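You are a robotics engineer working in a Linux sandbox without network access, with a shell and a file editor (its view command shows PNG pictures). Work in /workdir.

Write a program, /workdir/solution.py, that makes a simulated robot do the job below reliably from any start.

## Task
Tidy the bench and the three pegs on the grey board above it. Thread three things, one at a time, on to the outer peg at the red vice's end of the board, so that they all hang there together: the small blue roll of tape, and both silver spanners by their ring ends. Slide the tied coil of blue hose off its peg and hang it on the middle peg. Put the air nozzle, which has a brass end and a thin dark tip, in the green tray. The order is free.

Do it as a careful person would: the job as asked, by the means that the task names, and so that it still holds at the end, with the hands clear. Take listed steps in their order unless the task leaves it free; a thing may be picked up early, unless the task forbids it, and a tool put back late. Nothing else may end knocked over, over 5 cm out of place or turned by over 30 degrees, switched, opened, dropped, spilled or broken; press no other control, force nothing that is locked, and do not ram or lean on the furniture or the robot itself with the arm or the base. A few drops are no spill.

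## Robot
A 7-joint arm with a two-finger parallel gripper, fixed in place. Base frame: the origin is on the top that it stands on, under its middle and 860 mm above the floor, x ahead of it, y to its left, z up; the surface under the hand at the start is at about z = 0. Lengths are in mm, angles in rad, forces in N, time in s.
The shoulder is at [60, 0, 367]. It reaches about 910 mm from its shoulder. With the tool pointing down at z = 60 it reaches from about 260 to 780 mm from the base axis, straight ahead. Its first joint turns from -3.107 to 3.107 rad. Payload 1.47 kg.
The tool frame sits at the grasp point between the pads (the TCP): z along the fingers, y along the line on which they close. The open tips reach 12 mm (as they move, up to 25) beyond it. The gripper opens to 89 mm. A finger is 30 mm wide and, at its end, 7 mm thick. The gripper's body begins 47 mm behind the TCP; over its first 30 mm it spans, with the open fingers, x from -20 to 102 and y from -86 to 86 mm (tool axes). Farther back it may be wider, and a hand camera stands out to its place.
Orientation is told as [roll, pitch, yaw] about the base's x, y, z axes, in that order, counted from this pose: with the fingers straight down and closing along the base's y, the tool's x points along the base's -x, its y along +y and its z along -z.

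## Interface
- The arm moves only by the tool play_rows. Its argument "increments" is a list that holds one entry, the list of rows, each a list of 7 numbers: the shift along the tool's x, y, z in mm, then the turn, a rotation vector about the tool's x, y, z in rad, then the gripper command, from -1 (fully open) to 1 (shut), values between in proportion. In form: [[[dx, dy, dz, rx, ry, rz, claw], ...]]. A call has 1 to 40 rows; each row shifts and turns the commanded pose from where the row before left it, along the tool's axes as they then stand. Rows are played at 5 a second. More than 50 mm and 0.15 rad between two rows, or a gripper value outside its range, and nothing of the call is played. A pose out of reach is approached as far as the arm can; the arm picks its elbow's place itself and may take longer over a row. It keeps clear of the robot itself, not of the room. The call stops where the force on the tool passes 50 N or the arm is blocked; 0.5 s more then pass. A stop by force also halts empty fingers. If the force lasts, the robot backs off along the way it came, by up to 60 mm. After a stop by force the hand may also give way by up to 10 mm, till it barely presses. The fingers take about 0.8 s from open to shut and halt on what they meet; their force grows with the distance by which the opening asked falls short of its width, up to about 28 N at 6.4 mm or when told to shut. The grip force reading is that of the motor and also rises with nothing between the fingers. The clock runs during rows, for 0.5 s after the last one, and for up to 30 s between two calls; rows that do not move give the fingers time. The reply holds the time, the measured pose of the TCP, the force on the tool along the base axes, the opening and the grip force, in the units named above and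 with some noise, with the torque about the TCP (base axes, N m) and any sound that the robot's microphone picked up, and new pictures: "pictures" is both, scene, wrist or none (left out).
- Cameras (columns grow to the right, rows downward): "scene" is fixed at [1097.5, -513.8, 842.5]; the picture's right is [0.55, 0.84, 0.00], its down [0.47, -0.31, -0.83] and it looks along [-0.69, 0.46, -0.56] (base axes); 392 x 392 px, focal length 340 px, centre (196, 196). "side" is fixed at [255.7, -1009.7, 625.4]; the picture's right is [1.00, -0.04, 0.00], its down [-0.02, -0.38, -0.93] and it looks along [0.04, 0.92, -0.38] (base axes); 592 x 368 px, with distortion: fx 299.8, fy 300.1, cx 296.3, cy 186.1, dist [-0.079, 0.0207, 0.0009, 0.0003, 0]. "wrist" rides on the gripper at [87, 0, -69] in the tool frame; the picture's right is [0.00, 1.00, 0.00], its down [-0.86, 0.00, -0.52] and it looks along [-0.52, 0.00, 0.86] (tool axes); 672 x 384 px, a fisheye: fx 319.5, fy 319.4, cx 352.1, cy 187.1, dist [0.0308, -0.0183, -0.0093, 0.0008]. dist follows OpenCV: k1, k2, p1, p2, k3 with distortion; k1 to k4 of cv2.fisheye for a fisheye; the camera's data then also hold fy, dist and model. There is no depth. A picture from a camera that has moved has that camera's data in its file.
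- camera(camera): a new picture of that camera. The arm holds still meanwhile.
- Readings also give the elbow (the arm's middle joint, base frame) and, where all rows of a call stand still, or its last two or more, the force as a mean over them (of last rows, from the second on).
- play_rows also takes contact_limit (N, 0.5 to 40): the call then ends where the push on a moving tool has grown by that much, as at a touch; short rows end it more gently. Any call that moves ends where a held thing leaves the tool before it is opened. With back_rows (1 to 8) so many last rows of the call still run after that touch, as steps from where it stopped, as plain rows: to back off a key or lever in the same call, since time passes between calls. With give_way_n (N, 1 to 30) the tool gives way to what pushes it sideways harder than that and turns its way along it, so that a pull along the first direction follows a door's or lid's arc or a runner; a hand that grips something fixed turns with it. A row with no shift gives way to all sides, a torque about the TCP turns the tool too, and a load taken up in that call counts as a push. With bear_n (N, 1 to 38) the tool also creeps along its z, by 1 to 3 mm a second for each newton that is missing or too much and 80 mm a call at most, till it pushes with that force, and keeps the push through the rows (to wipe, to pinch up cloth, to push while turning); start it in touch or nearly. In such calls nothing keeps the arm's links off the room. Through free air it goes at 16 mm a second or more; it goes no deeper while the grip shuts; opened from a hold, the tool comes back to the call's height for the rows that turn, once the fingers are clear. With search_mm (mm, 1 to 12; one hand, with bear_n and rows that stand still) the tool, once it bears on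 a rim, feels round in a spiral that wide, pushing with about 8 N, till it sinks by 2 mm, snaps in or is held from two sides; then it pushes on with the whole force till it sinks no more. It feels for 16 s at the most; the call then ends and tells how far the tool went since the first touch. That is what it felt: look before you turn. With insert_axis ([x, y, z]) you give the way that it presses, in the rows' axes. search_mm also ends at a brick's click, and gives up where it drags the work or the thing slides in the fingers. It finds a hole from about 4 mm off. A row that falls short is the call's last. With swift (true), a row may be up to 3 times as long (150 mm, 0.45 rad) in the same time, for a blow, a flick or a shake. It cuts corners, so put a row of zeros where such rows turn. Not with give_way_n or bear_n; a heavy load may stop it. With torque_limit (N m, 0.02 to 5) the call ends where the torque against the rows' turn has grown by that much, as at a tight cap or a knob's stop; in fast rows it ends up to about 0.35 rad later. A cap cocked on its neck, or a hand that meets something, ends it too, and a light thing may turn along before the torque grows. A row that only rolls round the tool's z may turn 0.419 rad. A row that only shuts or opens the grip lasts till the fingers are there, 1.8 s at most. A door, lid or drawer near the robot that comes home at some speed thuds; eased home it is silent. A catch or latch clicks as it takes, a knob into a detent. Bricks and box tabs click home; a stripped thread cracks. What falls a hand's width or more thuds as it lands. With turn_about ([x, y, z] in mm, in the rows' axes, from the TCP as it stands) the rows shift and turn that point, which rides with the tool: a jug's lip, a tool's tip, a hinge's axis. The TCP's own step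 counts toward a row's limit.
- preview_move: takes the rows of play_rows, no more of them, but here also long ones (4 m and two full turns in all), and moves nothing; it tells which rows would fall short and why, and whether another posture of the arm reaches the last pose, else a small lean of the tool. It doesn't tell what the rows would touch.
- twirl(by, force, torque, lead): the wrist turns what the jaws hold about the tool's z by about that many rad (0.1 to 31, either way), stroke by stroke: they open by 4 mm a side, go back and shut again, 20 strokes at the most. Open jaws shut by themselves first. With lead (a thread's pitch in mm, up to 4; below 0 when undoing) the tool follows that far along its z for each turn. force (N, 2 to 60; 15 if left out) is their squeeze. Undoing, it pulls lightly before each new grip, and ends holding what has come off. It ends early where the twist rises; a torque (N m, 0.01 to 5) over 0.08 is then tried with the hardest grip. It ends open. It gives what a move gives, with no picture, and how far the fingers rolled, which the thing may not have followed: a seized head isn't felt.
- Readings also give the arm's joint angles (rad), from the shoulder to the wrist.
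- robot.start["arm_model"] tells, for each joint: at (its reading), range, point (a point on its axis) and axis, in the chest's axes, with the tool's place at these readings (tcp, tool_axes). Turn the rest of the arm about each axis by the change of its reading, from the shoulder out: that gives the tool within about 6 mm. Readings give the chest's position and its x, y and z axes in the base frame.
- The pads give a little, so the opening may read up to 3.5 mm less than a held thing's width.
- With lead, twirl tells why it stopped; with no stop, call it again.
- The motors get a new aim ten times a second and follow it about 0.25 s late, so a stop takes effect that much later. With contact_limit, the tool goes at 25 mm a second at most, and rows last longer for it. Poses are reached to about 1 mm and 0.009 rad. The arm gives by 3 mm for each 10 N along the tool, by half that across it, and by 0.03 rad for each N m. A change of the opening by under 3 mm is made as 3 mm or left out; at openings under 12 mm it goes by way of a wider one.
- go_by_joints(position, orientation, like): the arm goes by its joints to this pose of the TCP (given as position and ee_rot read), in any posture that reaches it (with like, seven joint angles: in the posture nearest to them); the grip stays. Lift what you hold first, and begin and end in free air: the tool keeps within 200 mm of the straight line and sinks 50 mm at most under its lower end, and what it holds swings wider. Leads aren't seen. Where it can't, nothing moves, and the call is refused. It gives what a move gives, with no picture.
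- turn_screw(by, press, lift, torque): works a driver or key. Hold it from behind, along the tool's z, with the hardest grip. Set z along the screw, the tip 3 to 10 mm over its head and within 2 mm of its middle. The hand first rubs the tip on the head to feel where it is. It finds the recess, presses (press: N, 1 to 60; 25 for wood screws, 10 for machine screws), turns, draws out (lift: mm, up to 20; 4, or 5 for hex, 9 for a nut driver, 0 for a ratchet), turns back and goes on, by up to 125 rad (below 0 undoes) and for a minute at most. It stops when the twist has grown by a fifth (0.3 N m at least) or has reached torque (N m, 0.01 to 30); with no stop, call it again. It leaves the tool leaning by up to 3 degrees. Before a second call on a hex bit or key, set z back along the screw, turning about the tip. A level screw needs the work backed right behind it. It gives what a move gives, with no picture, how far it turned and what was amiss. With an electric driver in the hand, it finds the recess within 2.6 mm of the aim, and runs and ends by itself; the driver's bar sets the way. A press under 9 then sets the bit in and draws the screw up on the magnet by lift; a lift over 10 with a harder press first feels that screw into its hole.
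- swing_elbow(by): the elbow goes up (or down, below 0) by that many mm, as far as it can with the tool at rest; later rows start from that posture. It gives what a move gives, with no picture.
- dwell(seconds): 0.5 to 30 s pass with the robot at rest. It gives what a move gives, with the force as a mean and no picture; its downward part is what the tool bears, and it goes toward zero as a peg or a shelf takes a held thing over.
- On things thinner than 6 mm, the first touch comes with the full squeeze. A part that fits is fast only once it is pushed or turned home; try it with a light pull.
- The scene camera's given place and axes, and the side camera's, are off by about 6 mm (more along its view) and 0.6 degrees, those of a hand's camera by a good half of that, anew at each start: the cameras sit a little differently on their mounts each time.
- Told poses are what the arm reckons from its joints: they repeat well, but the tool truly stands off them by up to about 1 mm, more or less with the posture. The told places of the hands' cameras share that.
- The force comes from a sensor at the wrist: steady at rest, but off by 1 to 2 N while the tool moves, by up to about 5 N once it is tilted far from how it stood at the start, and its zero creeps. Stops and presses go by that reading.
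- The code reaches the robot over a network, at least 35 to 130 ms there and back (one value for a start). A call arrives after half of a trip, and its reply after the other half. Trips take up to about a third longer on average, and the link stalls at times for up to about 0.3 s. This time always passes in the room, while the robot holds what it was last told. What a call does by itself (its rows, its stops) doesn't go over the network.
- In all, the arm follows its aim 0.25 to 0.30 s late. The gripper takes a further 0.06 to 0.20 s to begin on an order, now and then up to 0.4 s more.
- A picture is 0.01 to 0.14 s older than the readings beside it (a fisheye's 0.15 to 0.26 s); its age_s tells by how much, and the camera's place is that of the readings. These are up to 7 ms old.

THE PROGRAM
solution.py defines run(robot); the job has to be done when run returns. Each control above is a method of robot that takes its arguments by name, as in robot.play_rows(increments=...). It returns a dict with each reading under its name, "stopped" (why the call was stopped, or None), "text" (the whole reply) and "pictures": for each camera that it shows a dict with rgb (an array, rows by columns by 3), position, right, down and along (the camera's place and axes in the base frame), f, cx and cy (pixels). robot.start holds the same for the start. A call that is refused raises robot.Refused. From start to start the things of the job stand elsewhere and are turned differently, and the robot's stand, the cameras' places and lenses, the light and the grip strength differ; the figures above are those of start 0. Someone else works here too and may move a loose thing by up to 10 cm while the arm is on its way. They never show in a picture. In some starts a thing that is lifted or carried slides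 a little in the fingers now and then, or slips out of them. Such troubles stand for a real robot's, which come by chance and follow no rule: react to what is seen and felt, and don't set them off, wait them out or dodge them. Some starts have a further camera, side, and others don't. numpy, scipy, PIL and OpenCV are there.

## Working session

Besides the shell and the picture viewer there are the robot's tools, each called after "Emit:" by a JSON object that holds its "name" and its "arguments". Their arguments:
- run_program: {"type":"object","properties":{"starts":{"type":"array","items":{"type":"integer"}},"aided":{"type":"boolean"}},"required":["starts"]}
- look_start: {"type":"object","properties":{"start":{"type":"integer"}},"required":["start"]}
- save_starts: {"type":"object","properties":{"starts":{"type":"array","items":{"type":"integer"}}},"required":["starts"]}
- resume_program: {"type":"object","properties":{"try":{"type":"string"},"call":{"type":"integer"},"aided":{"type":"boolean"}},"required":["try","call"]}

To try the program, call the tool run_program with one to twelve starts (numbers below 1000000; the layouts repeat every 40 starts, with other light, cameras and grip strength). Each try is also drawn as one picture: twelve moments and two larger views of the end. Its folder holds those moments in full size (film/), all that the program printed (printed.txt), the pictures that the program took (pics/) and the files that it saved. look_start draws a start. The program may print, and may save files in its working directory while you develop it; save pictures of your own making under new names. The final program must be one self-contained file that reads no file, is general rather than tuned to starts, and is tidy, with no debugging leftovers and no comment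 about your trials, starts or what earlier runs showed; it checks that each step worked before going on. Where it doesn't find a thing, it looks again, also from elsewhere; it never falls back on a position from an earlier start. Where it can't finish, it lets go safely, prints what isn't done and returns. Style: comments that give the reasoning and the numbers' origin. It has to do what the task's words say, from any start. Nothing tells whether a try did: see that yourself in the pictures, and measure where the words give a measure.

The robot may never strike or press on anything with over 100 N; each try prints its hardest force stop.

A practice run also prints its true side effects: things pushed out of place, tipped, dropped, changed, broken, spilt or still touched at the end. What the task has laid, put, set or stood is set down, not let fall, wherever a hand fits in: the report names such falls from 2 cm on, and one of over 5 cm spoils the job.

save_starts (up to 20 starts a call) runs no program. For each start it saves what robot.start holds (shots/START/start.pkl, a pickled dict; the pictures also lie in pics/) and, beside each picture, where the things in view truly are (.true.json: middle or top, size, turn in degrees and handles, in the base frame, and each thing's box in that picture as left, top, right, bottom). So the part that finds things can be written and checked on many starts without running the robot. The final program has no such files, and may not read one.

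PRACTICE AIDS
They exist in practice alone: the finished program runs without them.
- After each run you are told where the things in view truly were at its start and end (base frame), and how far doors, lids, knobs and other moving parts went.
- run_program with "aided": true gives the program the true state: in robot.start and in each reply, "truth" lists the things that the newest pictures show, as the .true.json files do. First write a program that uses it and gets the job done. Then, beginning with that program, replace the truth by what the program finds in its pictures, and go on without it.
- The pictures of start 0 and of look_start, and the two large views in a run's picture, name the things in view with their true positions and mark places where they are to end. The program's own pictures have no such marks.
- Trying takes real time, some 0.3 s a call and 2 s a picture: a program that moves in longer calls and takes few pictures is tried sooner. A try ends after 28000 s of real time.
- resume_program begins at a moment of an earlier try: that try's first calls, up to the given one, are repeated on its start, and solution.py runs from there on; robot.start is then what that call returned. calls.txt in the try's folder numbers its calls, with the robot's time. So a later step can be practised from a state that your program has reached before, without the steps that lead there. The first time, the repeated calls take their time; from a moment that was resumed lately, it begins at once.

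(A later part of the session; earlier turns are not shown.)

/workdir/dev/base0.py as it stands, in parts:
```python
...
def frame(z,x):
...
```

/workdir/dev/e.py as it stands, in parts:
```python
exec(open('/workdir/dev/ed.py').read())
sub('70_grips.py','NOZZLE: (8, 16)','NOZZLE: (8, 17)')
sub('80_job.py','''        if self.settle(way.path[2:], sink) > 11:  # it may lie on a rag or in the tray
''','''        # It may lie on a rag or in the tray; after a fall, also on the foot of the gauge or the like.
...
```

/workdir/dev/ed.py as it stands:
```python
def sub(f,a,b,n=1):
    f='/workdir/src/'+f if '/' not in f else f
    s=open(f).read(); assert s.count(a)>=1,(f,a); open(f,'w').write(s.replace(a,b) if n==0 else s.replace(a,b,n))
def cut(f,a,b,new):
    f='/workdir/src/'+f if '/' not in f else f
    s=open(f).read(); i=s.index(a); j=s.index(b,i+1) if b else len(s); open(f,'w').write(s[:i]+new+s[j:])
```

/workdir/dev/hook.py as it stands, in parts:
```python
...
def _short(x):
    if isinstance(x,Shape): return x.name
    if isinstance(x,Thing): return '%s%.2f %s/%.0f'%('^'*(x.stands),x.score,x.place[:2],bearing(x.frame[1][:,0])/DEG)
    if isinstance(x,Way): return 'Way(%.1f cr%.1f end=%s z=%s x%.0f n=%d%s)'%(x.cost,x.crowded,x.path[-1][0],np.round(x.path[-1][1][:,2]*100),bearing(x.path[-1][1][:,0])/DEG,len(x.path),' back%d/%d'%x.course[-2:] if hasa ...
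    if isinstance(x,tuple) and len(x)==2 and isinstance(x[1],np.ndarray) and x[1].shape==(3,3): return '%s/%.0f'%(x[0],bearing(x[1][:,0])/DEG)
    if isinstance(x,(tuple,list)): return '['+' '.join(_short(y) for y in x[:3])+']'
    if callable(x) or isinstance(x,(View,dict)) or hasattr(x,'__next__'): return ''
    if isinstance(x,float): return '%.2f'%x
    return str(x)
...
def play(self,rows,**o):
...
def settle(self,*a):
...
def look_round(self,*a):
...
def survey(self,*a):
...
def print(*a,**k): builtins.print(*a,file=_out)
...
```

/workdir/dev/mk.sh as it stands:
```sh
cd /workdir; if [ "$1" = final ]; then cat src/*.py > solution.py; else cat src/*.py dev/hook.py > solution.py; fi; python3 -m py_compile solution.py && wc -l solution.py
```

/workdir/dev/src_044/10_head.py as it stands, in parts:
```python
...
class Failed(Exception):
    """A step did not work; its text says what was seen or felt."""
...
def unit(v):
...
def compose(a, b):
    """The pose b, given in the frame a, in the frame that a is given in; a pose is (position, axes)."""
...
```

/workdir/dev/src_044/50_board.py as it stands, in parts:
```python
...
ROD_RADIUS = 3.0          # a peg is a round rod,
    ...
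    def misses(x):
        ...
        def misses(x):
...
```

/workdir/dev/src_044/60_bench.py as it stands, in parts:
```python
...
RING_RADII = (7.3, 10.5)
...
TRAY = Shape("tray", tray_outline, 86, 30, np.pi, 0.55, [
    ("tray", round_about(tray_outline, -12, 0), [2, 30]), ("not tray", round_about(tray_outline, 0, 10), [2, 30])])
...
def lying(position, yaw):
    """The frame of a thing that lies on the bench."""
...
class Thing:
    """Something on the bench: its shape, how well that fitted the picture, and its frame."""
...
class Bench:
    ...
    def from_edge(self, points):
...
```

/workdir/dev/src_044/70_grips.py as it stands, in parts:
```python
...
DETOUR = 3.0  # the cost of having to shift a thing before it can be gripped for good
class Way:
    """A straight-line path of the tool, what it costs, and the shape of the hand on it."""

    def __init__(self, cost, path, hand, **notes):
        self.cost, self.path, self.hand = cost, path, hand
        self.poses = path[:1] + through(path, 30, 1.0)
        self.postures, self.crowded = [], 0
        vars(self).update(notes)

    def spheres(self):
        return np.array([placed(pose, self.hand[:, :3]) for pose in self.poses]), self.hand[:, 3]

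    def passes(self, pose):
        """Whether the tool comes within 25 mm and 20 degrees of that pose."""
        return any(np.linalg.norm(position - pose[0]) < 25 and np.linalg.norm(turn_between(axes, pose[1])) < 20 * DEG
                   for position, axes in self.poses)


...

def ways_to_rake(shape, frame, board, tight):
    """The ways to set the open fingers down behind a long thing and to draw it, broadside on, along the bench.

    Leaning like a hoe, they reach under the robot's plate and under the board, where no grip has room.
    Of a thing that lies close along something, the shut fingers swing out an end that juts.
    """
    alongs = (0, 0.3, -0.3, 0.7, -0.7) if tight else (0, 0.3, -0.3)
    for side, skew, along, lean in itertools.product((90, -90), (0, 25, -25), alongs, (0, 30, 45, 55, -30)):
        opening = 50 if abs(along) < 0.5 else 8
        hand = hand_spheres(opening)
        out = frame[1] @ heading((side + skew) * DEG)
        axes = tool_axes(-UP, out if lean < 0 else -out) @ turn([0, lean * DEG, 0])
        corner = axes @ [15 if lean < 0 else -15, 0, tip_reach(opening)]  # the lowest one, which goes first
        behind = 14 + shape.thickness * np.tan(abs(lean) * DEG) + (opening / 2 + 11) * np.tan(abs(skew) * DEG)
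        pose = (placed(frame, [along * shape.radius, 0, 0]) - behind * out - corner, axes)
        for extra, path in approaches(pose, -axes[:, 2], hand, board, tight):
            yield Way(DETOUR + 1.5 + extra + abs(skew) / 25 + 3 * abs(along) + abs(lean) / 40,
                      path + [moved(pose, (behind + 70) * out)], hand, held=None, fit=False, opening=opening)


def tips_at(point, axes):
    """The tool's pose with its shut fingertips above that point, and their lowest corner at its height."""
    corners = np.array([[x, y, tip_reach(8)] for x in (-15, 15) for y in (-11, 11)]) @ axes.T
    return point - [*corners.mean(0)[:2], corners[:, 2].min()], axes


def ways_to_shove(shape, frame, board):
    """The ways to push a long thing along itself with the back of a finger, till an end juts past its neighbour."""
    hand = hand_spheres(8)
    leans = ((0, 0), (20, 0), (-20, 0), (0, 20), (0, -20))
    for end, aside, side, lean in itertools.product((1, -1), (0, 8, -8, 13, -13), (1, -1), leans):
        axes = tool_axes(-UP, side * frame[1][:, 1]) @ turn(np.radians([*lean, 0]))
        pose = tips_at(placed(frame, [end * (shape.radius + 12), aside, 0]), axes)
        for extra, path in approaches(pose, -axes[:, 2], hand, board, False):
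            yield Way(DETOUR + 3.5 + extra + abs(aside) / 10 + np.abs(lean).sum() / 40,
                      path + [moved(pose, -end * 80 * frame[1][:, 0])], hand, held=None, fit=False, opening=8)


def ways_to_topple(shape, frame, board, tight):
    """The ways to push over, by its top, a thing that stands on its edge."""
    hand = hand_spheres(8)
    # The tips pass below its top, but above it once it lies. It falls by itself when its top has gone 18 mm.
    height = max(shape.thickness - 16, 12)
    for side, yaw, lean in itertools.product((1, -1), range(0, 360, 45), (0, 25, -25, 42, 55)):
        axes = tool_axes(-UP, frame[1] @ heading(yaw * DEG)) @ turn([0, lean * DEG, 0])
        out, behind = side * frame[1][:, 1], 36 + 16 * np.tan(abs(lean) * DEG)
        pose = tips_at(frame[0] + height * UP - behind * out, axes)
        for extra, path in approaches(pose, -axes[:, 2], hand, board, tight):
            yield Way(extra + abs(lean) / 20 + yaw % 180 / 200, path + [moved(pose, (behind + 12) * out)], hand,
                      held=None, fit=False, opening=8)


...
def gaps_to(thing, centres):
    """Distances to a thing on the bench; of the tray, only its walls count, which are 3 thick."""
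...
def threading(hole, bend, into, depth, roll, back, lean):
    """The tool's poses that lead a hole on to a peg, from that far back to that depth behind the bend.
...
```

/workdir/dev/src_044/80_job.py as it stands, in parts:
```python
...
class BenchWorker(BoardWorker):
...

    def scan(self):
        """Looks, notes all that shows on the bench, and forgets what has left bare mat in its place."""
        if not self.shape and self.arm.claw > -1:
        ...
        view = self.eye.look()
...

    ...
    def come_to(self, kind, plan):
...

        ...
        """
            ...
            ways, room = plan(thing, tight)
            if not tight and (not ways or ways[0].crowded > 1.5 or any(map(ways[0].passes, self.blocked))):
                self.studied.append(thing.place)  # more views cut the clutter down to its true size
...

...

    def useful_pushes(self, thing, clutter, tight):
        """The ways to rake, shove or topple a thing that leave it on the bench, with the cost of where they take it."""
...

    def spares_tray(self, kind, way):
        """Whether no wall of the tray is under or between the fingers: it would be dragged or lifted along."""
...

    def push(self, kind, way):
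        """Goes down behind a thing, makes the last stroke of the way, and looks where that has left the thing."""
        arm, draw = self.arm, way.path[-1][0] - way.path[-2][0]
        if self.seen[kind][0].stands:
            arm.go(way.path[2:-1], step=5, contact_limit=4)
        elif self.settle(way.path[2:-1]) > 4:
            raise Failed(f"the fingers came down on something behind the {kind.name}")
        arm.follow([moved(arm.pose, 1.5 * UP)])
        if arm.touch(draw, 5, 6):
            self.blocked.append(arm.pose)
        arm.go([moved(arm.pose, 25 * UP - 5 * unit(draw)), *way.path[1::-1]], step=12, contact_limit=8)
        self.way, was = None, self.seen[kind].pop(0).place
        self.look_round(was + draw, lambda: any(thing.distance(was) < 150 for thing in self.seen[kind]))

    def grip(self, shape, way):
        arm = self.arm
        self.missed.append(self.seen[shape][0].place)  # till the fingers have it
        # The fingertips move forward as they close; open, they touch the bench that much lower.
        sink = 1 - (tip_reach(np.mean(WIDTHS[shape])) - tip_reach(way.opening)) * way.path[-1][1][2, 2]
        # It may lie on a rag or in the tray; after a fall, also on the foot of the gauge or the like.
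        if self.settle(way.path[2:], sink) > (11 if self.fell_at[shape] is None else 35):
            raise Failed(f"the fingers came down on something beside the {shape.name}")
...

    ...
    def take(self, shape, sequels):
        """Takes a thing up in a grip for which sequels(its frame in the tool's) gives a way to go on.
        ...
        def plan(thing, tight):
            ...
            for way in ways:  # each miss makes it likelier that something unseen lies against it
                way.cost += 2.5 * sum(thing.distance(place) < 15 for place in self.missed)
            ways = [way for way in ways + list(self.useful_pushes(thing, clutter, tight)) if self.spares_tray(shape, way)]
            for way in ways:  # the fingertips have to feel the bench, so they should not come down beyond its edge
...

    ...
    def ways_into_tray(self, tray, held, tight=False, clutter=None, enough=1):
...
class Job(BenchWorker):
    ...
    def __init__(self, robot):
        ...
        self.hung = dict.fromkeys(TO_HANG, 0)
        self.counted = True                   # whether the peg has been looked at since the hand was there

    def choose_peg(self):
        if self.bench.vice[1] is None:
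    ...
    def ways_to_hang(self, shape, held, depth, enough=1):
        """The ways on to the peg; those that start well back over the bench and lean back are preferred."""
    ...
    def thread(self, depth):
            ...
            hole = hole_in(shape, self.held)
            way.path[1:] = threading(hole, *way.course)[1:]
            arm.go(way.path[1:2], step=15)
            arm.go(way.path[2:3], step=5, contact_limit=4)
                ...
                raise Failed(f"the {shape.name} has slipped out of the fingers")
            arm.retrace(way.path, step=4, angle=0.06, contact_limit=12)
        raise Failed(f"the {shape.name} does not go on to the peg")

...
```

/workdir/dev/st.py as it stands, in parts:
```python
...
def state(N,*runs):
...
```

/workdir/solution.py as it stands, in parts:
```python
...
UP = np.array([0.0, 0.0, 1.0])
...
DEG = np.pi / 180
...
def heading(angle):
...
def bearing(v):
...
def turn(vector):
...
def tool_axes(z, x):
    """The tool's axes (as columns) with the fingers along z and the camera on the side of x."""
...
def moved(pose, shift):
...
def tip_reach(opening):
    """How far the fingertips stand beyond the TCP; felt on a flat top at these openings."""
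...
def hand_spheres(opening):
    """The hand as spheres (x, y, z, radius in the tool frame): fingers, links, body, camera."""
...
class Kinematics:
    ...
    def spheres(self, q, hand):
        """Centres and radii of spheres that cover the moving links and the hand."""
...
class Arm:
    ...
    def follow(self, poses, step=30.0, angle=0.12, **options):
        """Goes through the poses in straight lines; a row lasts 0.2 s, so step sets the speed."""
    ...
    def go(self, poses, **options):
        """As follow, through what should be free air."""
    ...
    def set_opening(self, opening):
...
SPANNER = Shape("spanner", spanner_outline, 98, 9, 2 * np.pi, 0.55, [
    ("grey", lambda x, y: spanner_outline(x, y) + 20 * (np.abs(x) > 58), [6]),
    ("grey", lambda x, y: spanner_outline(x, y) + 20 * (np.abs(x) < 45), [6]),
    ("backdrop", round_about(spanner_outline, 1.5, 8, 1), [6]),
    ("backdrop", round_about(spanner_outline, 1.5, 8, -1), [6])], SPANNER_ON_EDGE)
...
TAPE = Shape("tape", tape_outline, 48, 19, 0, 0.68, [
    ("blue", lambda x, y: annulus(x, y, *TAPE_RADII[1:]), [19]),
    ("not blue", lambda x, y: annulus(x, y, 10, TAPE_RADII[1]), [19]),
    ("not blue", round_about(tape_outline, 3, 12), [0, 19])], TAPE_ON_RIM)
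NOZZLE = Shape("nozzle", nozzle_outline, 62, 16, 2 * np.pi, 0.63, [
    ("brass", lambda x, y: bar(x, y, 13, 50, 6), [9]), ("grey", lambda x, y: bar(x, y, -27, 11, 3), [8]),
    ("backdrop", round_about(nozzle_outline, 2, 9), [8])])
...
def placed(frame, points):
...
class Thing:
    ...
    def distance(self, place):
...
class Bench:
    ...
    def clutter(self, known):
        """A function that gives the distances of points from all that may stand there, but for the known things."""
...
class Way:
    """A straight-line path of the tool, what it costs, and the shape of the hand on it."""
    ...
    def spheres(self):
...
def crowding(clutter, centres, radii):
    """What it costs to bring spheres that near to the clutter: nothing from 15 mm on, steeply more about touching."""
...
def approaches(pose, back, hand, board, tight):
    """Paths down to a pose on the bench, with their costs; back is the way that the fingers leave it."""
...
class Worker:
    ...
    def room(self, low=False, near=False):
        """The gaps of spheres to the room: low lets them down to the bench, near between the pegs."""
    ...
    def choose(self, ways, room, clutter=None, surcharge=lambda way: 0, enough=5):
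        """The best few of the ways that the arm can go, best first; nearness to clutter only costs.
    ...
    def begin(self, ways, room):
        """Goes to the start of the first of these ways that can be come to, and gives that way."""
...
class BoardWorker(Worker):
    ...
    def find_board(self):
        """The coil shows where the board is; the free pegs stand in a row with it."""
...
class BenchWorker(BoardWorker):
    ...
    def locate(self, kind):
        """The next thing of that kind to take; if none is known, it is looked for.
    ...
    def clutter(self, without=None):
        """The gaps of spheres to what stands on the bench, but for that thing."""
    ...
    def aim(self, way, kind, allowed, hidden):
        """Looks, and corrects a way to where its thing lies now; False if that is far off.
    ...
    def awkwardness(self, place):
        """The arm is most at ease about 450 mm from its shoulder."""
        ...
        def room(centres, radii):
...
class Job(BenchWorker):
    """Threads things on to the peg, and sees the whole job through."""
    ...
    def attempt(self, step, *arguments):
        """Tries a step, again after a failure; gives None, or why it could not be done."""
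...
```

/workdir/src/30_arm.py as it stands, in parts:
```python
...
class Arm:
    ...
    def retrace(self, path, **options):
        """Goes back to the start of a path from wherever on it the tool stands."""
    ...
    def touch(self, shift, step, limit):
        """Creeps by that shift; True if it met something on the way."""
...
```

```bash
cd /workdir; cat > dev/drag.py <<'E'
# ---- probe: drag things by their tops
def work(self):
    self.find_board(); self.survey(lambda: len(self.seen[SPANNER]) > 1 and all(self.seen.values()))
    arm=self.arm; room=self.room(low=True)
    for shape,along,top in ((NOZZLE,25,14),(SPANNER,0,7),(TAPE,25,19)):
        for yaw,lean,dirn,force in ((90,0,0,5),(90,35,90,5),(0,0,90,5),(0,35,180,5),(90,35,180,9)):
            thing=self.locate(shape); frame=thing.frame; clutter=self.clutter(thing)
            ways=[]
            for flip,sg,dd in itertools.product((0,180),(1,-1),(0,180)):
                axes=tool_axes(-UP,frame[1]@heading((yaw+flip)*DEG))@turn([0,sg*lean*DEG,0])
                corners=np.array([[x,y,tip_reach(0)] for x in (-15,15) for y in (-7,7)])@axes.T
                low=corners[corners[:,2]<corners[:,2].min()+1].mean(0)
                pose=(placed(frame,[along,0,top])-low,axes); draw=45*frame[1]@heading((dirn+dd)*DEG)
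                cost=self.awkwardness(thing.place+draw)*3+crowding(clutter,thing.points+draw,shape.spheres[:,3])
                for extra,path in approaches(pose,-axes[:,2],hand_spheres(0),self.board,False):
                    ways.append(Way(cost+extra,path+[moved(pose,draw)],hand_spheres(0),held=None,fit=False,opening=0))
            try:
                way=self.begin(self.choose(ways,room,clutter),room)
                self.aim(way,shape,9,0.4); arm.set_opening(0); arm.go(way.path[1:2],step=10,contact_limit=5); self.aim(way,shape,9,0.6)
                was=self.seen[shape][0]; early=self.settle(way.path[2:-1]); f0=arm.force; draw=way.path[-1][0]-way.path[-2][0]; p0=arm.pose[0]
                arm.play([[0.0]*6+[arm.claw]]*4,bear_n=force); f1=arm.force
                st=arm.follow([moved(arm.pose,draw)],step=4,bear_n=force); f2=arm.force; p1=arm.pose[0]
                arm.go([moved(arm.pose,25*UP),*way.path[1::-1]],step=12); self.way=None; self.seen[shape].pop(0)
                self.look_round(was.place+draw,lambda:any(t.distance(was.place)<100 for t in self.seen[shape]))
                now=min(self.seen[shape],key=lambda t:t.distance(was.place)); self.seen[shape].remove(now); self.seen[shape].insert(0,now)
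                builtins.print(shape.name,yaw,lean,dirn,force,'early %.1f'%early,f0,f1,f2,'tool',p1-p0,'thing',(now.place-was.place)[:2],'turn %.0f'%((bearing(now.frame[1][:,0])-bearing(was.frame[1][:,0]))/DEG),st)
            except Failed as e: builtins.print(shape.name,yaw,lean,dirn,'failed',e); self.attempt(lambda:None)
Job.work=work
E
cat src/*.py dev/hook.py dev/drag.py > solution.py; python3 -m py_compile solution.py
```

```text
(no output)
```

Emit:
{"name": "run_program", "arguments": {"starts": [1], "aided": true}}

```text
start 1: the program ran to its end; ended at 802 s after 366 calls; force stops 0; side effects: none; picture: runs/045_start1/film.png
truly, at the start (base frame, mm): insulating tape middle [304.0, -59.0, 10.0], turned -80.0 degrees; right peg top [420.0, 580.0, 463.0], turned 0.0 degrees; spanner middle [247.0, 101.0, 4.0], turned 133.0 degrees; spanner middle [390.0, 172.0, 4.0], turned 109.0 degrees; tied hose coil middle [100.0, 582.0, 405.0], turned 0.0 degrees; middle peg top [260.0, 580.0, 463.0], turned 0.0 degrees; brass air nozzle middle [465.0, 433.0, 7.0], turned 73.0 degrees; green pass tray middle [538.0, -32.0, 15.0], turned 71.0 degrees
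truly, at the end (base frame, mm): insulating tape middle [394.0, -144.0, 10.0], turned -79.0 degrees; right peg top [420.0, 580.0, 463.0], turned 0.0 degrees; spanner middle [247.0, 101.0, 4.0], turned 133.0 degrees; spanner middle [511.0, 147.0, 4.0], turned 111.0 degrees; tied hose coil middle [100.0, 582.0, 405.0], turned 0.0 degrees; middle peg top [260.0, 580.0, 463.0], turned 0.0 degrees; brass air nozzle middle [487.0, 340.0, 7.0], turned 65.0 degrees; green pass tray middle [538.0, -32.0, 15.0], turned 71.0 degrees
truly, parts that move: gauge plunger slides from 0 (shut) to 40 (open) mm: -0 at the start, -0 to -0 on the way, -0 at the end; hand valve lever turns from -20 (shut) to 20 (open) degrees: -20 at the start, -20 to -20 on the way, -20 at the end; vice jaw slides from 0 (shut) to 80 (open) mm: -0 at the start, -0 to -0 on the way, -0 at the end; throttle knob turns from -90 (shut) to 90 (open) degrees: 90 at the start, 90 to 90 on the way, 90 at the end; vice screw bar turns from 0 (shut) to 200 (open) degrees: -0 at the start, -0 to -0 on the way, -0 at the end; test cylinder rod slides from 0 (shut) to 60 (open) mm: 0 at the start, 0 to 0 on the way, 0 at the end
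nozzle 90 0 0 5 early 2.0 [ 0.2 -0.2  0.5] [ 0.7 -1.   4.9] [0.8 1.8 4. ] tool [-11.5 -40.6  -1.1] thing [-13.7 -39. ] turn -1 None
nozzle 90 35 90 5 early 0.2 [ 0.2 -0.2  0.4] [ 0.2 -1.9  6.3] [ 2.5 -1.   4.1] tool [-50.6  22.9 -13.9] thing [1.4 2.7] turn 6 None
nozzle 0 0 90 5 early 1.9 [0.2 0.  0.4] [-1.3 -1.2  5.7] [-0.1 -0.6  4.8] tool [ 43.7 -13.4  -0.1] thing [ 44.5 -10.1] turn 1 None
nozzle 0 35 180 failed the arm fell short of its aim
nozzle 90 35 180 failed the arm fell short of its aim
spanner 90 0 0 5 early -1.0 [-0.1  0.1  0.3] [-1.  -0.3  3.7] [-0.3  0.9  4.9] tool [ 14.3 -41.9   0.1] thing [ 13.6 -41. ] turn 0 None
spanner 90 35 90 5 early -7.3 [-0.3 -0.1  0.6] [0.1 0.2 5.1] [-9.2 -2.5 16.8] tool [36.7 11.8  0. ] thing [56.3 -2.7] turn 7 None
spanner 0 0 90 5 early -1.0 [-6.1 -1.7 21.9] [-1.9 -0.4  5.5] [-2.2 -0.9  5.4] tool [41.1 17.5  0.1] thing [42.  16.9] turn -2 None
spanner 0 35 180 5 early -1.3 [ 0.  -0.1  0.3] [-1.4  1.4  5.1] [-0.6 -0.2 11.6] tool [-13.1  39.5   0. ] thing [-14.1  40.5] turn 1 None
spanner 90 35 180 9 early -0.9 [ 0.3 -0.2  0. ] [-3.1 -1.2  8.7] [-1.7  1.8 10.6] tool [ 22.8 -37.4  -0.1] thing [ 22.4 -36.8] turn -2 None
tape 90 0 0 5 early 0.5 [ 0.  -0.2  0.3] [-1.4  0.   7.2] [-1.9 -0.1  7.5] tool [45.   0.3 -0.2] thing [45.6  1.2] turn 0 None
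tape 90 35 90 5 early -0.2 [0.1 0.  0.1] [0.5 1.3 5.4] [0.2 1.4 5.6] tool [ -0.1 -47.2  -0.1] thing [ -0.7 -43.5] turn 0 None
tape 0 0 90 5 early 0.4 [ 0.   0.  -0.3] [-1.4 -0.1  5.8] [-0.3  1.2  5.3] tool [  0.5 -43.2  -0.1] thing [ -0.7 -42.4] turn 0 None
tape 0 35 180 5 early 0.0 [0.1 0.  0.1] [ 1.  -0.5  4.6] [-0.1  0.  -0.1] tool [ 32.6   0.5 -18.7] thing [1.2 0.6] turn 0 None
tape 90 35 180 9 early 0.1 [-0.3 -0.6  1.9] [-1.2 -1.9 10.2] [-2.8 -1.7 10.1] tool [43.8  0.9 -0.3] thing [44.8  1.2] turn 0 None
 802.2  END views 59 cpu 108
```

```bash
cd /workdir; python3 - <<'E'
exec(open('dev/ed.py').read())
cut('70_grips.py','def ways_to_rake(','def ways_to_topple(','''def ways_to_rake(shape, frame, board, tight):
    """The ways to set the open fingers down behind a long thing and to draw it, broadside on, along the bench.

    Leaning like a hoe, they reach under the robot's plate and under the board, where no grip has room.
    """
    opening = 50
    hand = hand_spheres(opening)
    for side, skew, along, lean in itertools.product((90, -90), (0, 25, -25), (0, 0.3, -0.3), (0, 30, 45, 55, -30)):
        out = frame[1] @ heading((side + skew) * DEG)
        axes = tool_axes(-UP, out if lean < 0 else -out) @ turn([0, lean * DEG, 0])
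        corner = axes @ [15 if lean < 0 else -15, 0, tip_reach(opening)]  # the lowest one, which goes first
        behind = 14 + shape.thickness * np.tan(abs(lean) * DEG) + (opening / 2 + 11) * np.tan(abs(skew) * DEG)
        pose = (placed(frame, [along * shape.radius, 0, 0]) - behind * out - corner, axes)
        for extra, path in approaches(pose, -axes[:, 2], hand, board, tight):
            yield Way(DETOUR + 1.5 + extra + abs(skew) / 25 + 3 * abs(along) + abs(lean) / 40,
                      path + [moved(pose, (behind + 70) * out)], hand, opening=opening, shift=75 * out)


def tips_at(point, axes, opening):
    """The tool's pose with its fingertips above that point, and their lowest corner at its height."""
    corners = np.array([[x, y * (7 + opening / 2), tip_reach(opening)] for x in (-15, 15) for y in (-1, 1)]) @ axes.T
    return point - [*corners.mean(0)[:2], corners[:, 2].min()], axes


def ways_to_drag(shape, frame, board, shifts):
    """The ways to press the shut fingertips on a thing and to slide it by one of these shifts.

    The pads hold better on it than it does on the mat, and they need no room beside it.
    """
    hand = hand_spheres(0)
    alongs = {SPANNER: (0, 40, -40, 70, -62), NOZZLE: (20, -8, 42), TAPE: (23, -23)}[shape]
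    leans = [(0, 0)] + [lean for a in (12, -12, 22, -22) for lean in ((a, 0), (0, a))]  # leaning more, they slide off
    for (k, along), yaw, lean in itertools.product(enumerate(alongs), range(0, 360, 90), leans):
        axes = tool_axes(-UP, frame[1] @ heading(yaw * DEG)) @ turn(np.radians([*lean, 0]))
        pose = tips_at(placed(frame, [along, 0, shape.thickness]), axes, 0)
        for (extra, path), shift in itertools.product(approaches(pose, -axes[:, 2], hand, board, False), shifts):
            yield Way(DETOUR + 1.5 + extra + 0.3 * k + np.abs(lean).sum() / 30, path + [moved(pose, shift)], hand,
                      opening=0, shift=shift, presses=True)


''')
sub('70_grips.py',"tips_at(frame[0] + height * UP - behind * out, axes)","tips_at(frame[0] + height * UP - behind * out, axes, 8)")
sub('70_grips.py',"""hand,
                      held=None, fit=False, opening=8)""","""hand,
                      opening=8, shift=75 * out)""")
sub('70_grips.py','''    """A straight-line path of the tool, what it costs, and the shape of the hand on it."""

''','''    """A straight-line path of the tool, what it costs, and the shape of the hand on it."""

    held = None      # the frame, in the tool's, of the thing that is gripped or put down at its end
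    fit = False      # whether that grip will do to hang the thing or to lay it in the tray
    shift = None     # how far its last stroke moves a thing along the bench
    presses = False  # whether the fingers bear on the thing during that stroke

''')
cut('80_job.py','    def useful_pushes(','    def spares_tray(','''    def cost_of_shift(self, thing, shift, clutter):
        """What it costs to slide a thing that far; infinite if that may lose it or take the tray along."""
        swept, radii = thing.points + np.array([0.3, 0.65, 1])[:, None, None] * shift, thing.shape.spheres[:, 3]
        left, was = self.bench.from_edge(swept[-1]), self.bench.from_edge(thing.points)
        before, after = self.awkwardness(thing.place), self.awkwardness(thing.place + shift)
        if (left.min() < 25 and left.mean() < was.mean() + 30  # one that juts over the edge need only come further in
                or after > max(before, 2.5)
                or any(gaps_to(tray, swept).min() < min(gaps_to(tray, thing.points).min(), 6) for tray in self.seen[TRAY])):
            return np.inf
        return 2 * (after - before) + crowding(clutter, swept, radii) + 0.3 * crowding(clutter, swept[-1], radii + 20)

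    def useful_pushes(self, thing, clutter, tight):
        """The ways to topple, rake or drag a thing, with the cost of where they take it."""
        shape, frame = thing.shape, thing.frame
        if thing.stands:
            ways = list(ways_to_topple(shape, frame, self.board, tight))
        else:
            ways = [] if shape is TAPE else list(ways_to_rake(shape, frame, self.board, tight))
            shifts = [far * frame[1] @ heading(angle * DEG) for far in (70, 25) for angle in range(0, 360, 30)]
            shifts.sort(key=lambda shift: self.cost_of_shift(thing, shift, clutter))
            ways += ways_to_drag(shape, frame, self.board, shifts[:3]) if tight else ()
        for way in ways:
            way.cost += self.cost_of_shift(thing, way.shift, clutter)
        return [way for way in ways if way.cost < np.inf]

''')
cut('80_job.py','    def push(','    def grip(','''    def push(self, kind, way):
        """Goes down behind or on a thing, makes the last stroke of the way, and looks where that has left the thing."""
        arm, stroke = self.arm, way.path[-1][0] - way.path[-2][0]
        if self.seen[kind][0].stands:
            arm.go(way.path[2:-1], step=5, contact_limit=4)
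        elif self.settle(way.path[2:-1]) > 4 + 4 * way.presses:
            raise Failed(f"the fingers came down on something by the {kind.name}")
        if way.presses:
            arm.play([[0.0] * 6 + [arm.claw]] * 4, bear_n=5)
            stopped = arm.follow([moved(arm.pose, stroke)], step=4, bear_n=5, contact_limit=10)
        else:
            arm.follow([moved(arm.pose, 1.5 * UP)])
            stopped = arm.touch(stroke, 5, 6)
        if stopped:
            self.blocked.append(arm.pose)
        arm.go([moved(arm.pose, 25 * UP - 5 * unit(stroke) * (not way.presses))], step=12, contact_limit=15)
        arm.go(way.path[1::-1], step=12, contact_limit=8)
        self.way, was = None, self.seen[kind].pop(0).place
        self.look_round(was + way.shift, lambda: any(thing.distance(was) < 150 for thing in self.seen[kind]))

''')
sub('80_job.py',"""            ways = [way for way in ways + list(self.useful_pushes(thing, clutter, tight)) if self.spares_tray(shape, way)]""","""            ways = [way for way in ways + self.useful_pushes(thing, clutter, tight) if self.spares_tray(shape, way)]""")
sub('dev/hook.py',"' RAKE' if getattr(x,'held',0) is None else ' unfit' if getattr(x,'fit',1)==False else ''","(' DRAG' if x.presses else ' RAKE')+str(x.shift[:2]) if x.shift is not None else ' unfit' if x.held is not None and not x.fit and not hasattr(x,'frame') else ''")
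E
cat dev/plan_test.py | head -40; ls shots | tr '\n' ' '
```

```text
exec(open('/workdir/dev/v.py').read())
class R:
    class Refused(Exception): pass
def job(run,s,upto=None):
    r=R(); r.start=start(s%40); J=Job(r); V=views(run)[:upto]
    for v in V:
        if 'survey' in v.tag or 'recover' in v.tag: J.bench.add(v)
    b=[v.d['board'] for v in V if v.d['board']][-1]; J.board=Board(*b); J.peg=2
    return J,V
def best(J,shape,frame,enough=3,verd={},tight=False):
    J.seen[shape]=[(1,frame)]
    room=J.room(low=True); clutter=J.clutter(frame)
    def sur(way):
        if way.fit:
            key=way.held[0].tobytes()+way.held[1].tobytes()
            if key not in verd: verd[key]=bool(J.ways_into_tray(J.seen[TRAY][0][1],way.held)[0]) if shape is NOZZLE else bool(J.ways_to_hang(shape,way.held,34))
            way.fit=verd[key]
            return 0 if way.fit else DETOUR
        return 0
    ways=[*ways_to_grip(shape,frame,J.board,tight),*J.useful_rakes(shape,frame,clutter,tight)]
    W=J.choose(ways,room,clutter,sur,enough=enough)
    for w in W:
        c,r=w.spheres(); n=len(hand_spheres(0)); f=np.flatnonzero(r[:n]<8); w.fg=clutter(c[:,f],r[f]).min()
    return W
def desc(w):
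    z=w.path[-1][1][:,2]
    return '%s c%.1f cr%.1f fg%.0f lean%.0f n%d'%('RAKE' if w.held is None else 'fit' if w.fit else 'unfit',w.cost,w.crowded,w.fg,np.degrees(np.arccos(min(1,-z[2]))),len(w.path))
def chain(J,shape,frame):
    out=[]
    for _ in range(4):
        W=best(J,shape,frame)
        if not W or W[0].crowded>1.5: W=best(J,shape,frame,tight=True)
        if not W: out.append('NONE'); break
        w=W[0]; out.append(desc(w))
        if w.held is not None: break
        d=unit(w.path[-1][0]-w.path[-2][0]); a=bearing(d)+np.pi/2; y=bearing(frame[1][:,0]); y+=(a-y+np.pi/2)%np.pi-np.pi/2
        frame=lying(frame[0]+75*d,y); out[-1]+=' ->%s'%frame[0][:2].round()
    return out
if __name__=='__main__' and sys.argv[0].endswith('plan_test.py'):
    J,V=job('013_start28',28,21)
0 1 10 100 101 102 103 104 105 106 107 108 109 11 110 111 112 113 114 115 116 117 118 119 12 120 121 122 123 124 125 126 127 128 129 13 130 131 132 133 134 135 136 137 138 139 14 140 141 142 143 144 145 146 147 148 149 15 150 151 152 153 154 155 156 157 158 159 16 17 18 19 2 20 201 205 209 21 211 22 23 24 25 26 27 28 29 3 30 31 32 33 34 35 36 37 38 39 4 46 5 6 62 7 72 8 9 
```

Emit:
{"name": "save_starts", "arguments": {"starts": [224,219]}}

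```text
shots/224: start.pkl, pics/000_scene.true.json, pics/000_wrist.true.json, pics/000_side.true.json
shots/219: start.pkl, pics/000_scene.true.json, pics/000_wrist.true.json, pics/000_side.true.json
```

```bash
cd /workdir; python3 - <<'E'
exec(open('dev/ed.py').read())
sub('80_job.py',"""            if not tight and (not ways or ways[0].crowded > 1.5 or any(map(ways[0].passes, self.blocked))):""",
"""            troubled = not ways or ways[0].crowded > 1.5 or any(map(ways[0].passes, self.blocked)) or self.misses(thing)
            if troubled and not tight:""")
sub('80_job.py',"""                way.cost += 2.5 * sum(thing.distance(place) < 15 for place in self.missed)""","""                way.cost += 2.5 * self.misses(thing)""")
sub('80_job.py',"""    def scan(self):""","""    def misses(self, thing):
        return sum(thing.distance(place) < 15 for place in self.missed)

    def scan(self):""")
E
cat dev/common.py | head -20
cat > dev/t.py <<'E'
exec(open('/workdir/dev/st.py').read())
import time
def desc(w):
    z=w.path[-1][1][:,2]
    return '%s c%.1f cr%.1f lean%.0f n%d end%s shift %s'%('DRAG' if w.presses else 'RAKE' if w.held is None else 'fit' if w.fit else 'unfit',w.cost,w.crowded,np.degrees(np.arccos(min(1,-z[2]))),len(w.path),w.path[-1][0].round(),None if w.shift is None else w.shift[:2].round())
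def plans(J,kind,thing,tight):
    out=[]
    def come_to(k,plan):
        t=time.time(); out.extend(plan(thing,tight)[0]); print('cpu %.1f'%(time.time()-t)); raise Failed('x')
    J.come_to=come_to; J.arm.set_opening=lambda o:None; J.seen[kind]=[thing]
    try: J.take(kind,(lambda held:J.ways_into_tray(J.seen[TRAY][0],held)[0]) if kind is NOZZLE else (lambda held:J.ways_to_hang(kind,held,34)))
    except Failed: pass
    for w in out: print('  ',desc(w))
    return out
if __name__=='__main__':
  J=state(224,('044_start224',230)); J.seen[TRAY]=[Thing(TRAY,.9,lying((426.3,-458.7),-3*DEG))]
  for p,a in (((772.4,-103),-145),((820,-58),-141)):
    if p[0]>800: J=state(224,('044_start224',370)); J.seen[TRAY]=[Thing(TRAY,.9,lying((426.3,-458.7),-3*DEG))]
    plans(J,NOZZLE,Thing(NOZZLE,.9,lying(p,a*DEG)),True)
E
python3 dev/t.py
```

```text
import glob,pickle,json,sys,os,time
for f in sorted(glob.glob('/workdir/src/*.py')): exec(compile(open(f).read(),f,'exec'))
np.set_printoptions(suppress=True,precision=2,linewidth=170)
def pose_of(r): return np.array(r['position'],float),Rotation.from_euler('xyz',r['ee_rot']).as_matrix()@TOOL_AT_ZERO
def start(s): return pickle.load(open(f'/workdir/shots/{s}/start.pkl','rb'))
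def truth(s):
    T={}
    for f in glob.glob(f'/workdir/shots/{s%40}/pics/*.true.json'):
        for t in json.load(open(f))['things']: T[(t['name'],tuple(t.get('centre',t.get('top'))))]=t
    out={}
    for k,t in sorted(T.items()): out.setdefault(k[0],[]).append(t)
    return out
def dataset():
    for f in sorted(glob.glob('/workdir/runs/00[56]*/data.pkl')):
        s=int(f.split('start')[1].split('/')[0]); tr,d=pickle.load(open(f,'rb'))
        cast=colour_cast(*d[0][1:4])
        yield s,[(tag,View(p,pose,op,np.zeros(6),cast)) for tag,p,pose,op,q in d]
def save(name,ims,cols,sc=1):
    ims=[np.clip(i,0,255).astype(np.uint8) for i in ims]; ims=[i if i.ndim==3 else np.dstack([i]*3) for i in ims]
    if sc!=1: ims=[cv2.resize(i,None,fx=sc,fy=sc,interpolation=cv2.INTER_AREA if sc<1 else cv2.INTER_CUBIC) for i in ims]
cpu 3.5
   DRAG c4.8 cr1.1 lean22 n4 end[ 663. -126.   44.] shift [-70.  -6.]
   DRAG c4.5 cr0.1 lean22 n4 end[ 663. -126.   44.] shift [-70.  -6.]
   DRAG c4.9 cr5.1 lean22 n4 end[693. -62.  44.] shift [-40.  57.]
   DRAG c4.8 cr8.6 lean22 n4 end[669. -90.  44.] shift [-63.  30.]
   DRAG c4.5 cr8.4 lean22 n4 end[669. -90.  44.] shift [-63.  30.]
cpu 4.0
   DRAG c4.2 cr11.8 lean22 n4 end[732. -51.  41.] shift [-65.  25.]
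   DRAG c4.6 cr11.8 lean22 n4 end[753. -22.  41.] shift [-44.  54.]
   DRAG c4.5 cr11.8 lean22 n4 end[732. -51.  41.] shift [-65.  25.]
   DRAG c4.3 cr11.8 lean22 n4 end[753. -22.  41.] shift [-44.  54.]
   DRAG c4.8 cr11.1 lean12 n4 end[718. -63.  41.] shift [-65.  25.]
```

```bash
cd /workdir; python3 - <<'E'
exec(open('dev/ed.py').read())
sub('80_job.py',"""            way.path[1:] = threading(hole, *way.course)[1:]
""","""            # After two bad passes the peg is taken to be a little off, and the aim feels round by the golden angle.
            aside = 0.55 * (RING_RADII[0] - ROD_RADIUS) * (self.bad_passes > 1) * heading(2.4 * self.bad_passes)
            way.path[1:] = threading(compose(hole, (aside, np.eye(3))), *way.course)[1:]
""")
sub('80_job.py',"""            arm.retrace(way.path, step=4, angle=0.06, contact_limit=12)
""","""            self.bad_passes += 1
            arm.retrace(way.path, step=4, angle=0.06, contact_limit=12)
""")
sub('80_job.py',"""        self.counted = True                   # whether the peg has been looked at since the hand was there
""","""        self.counted = True                   # whether the peg has been looked at since the hand was there
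        self.bad_passes = 0                   # how often a hole has failed to pass over the peg's tip
""")
E
sh dev/mk.sh
```

```text
2130 solution.py
```

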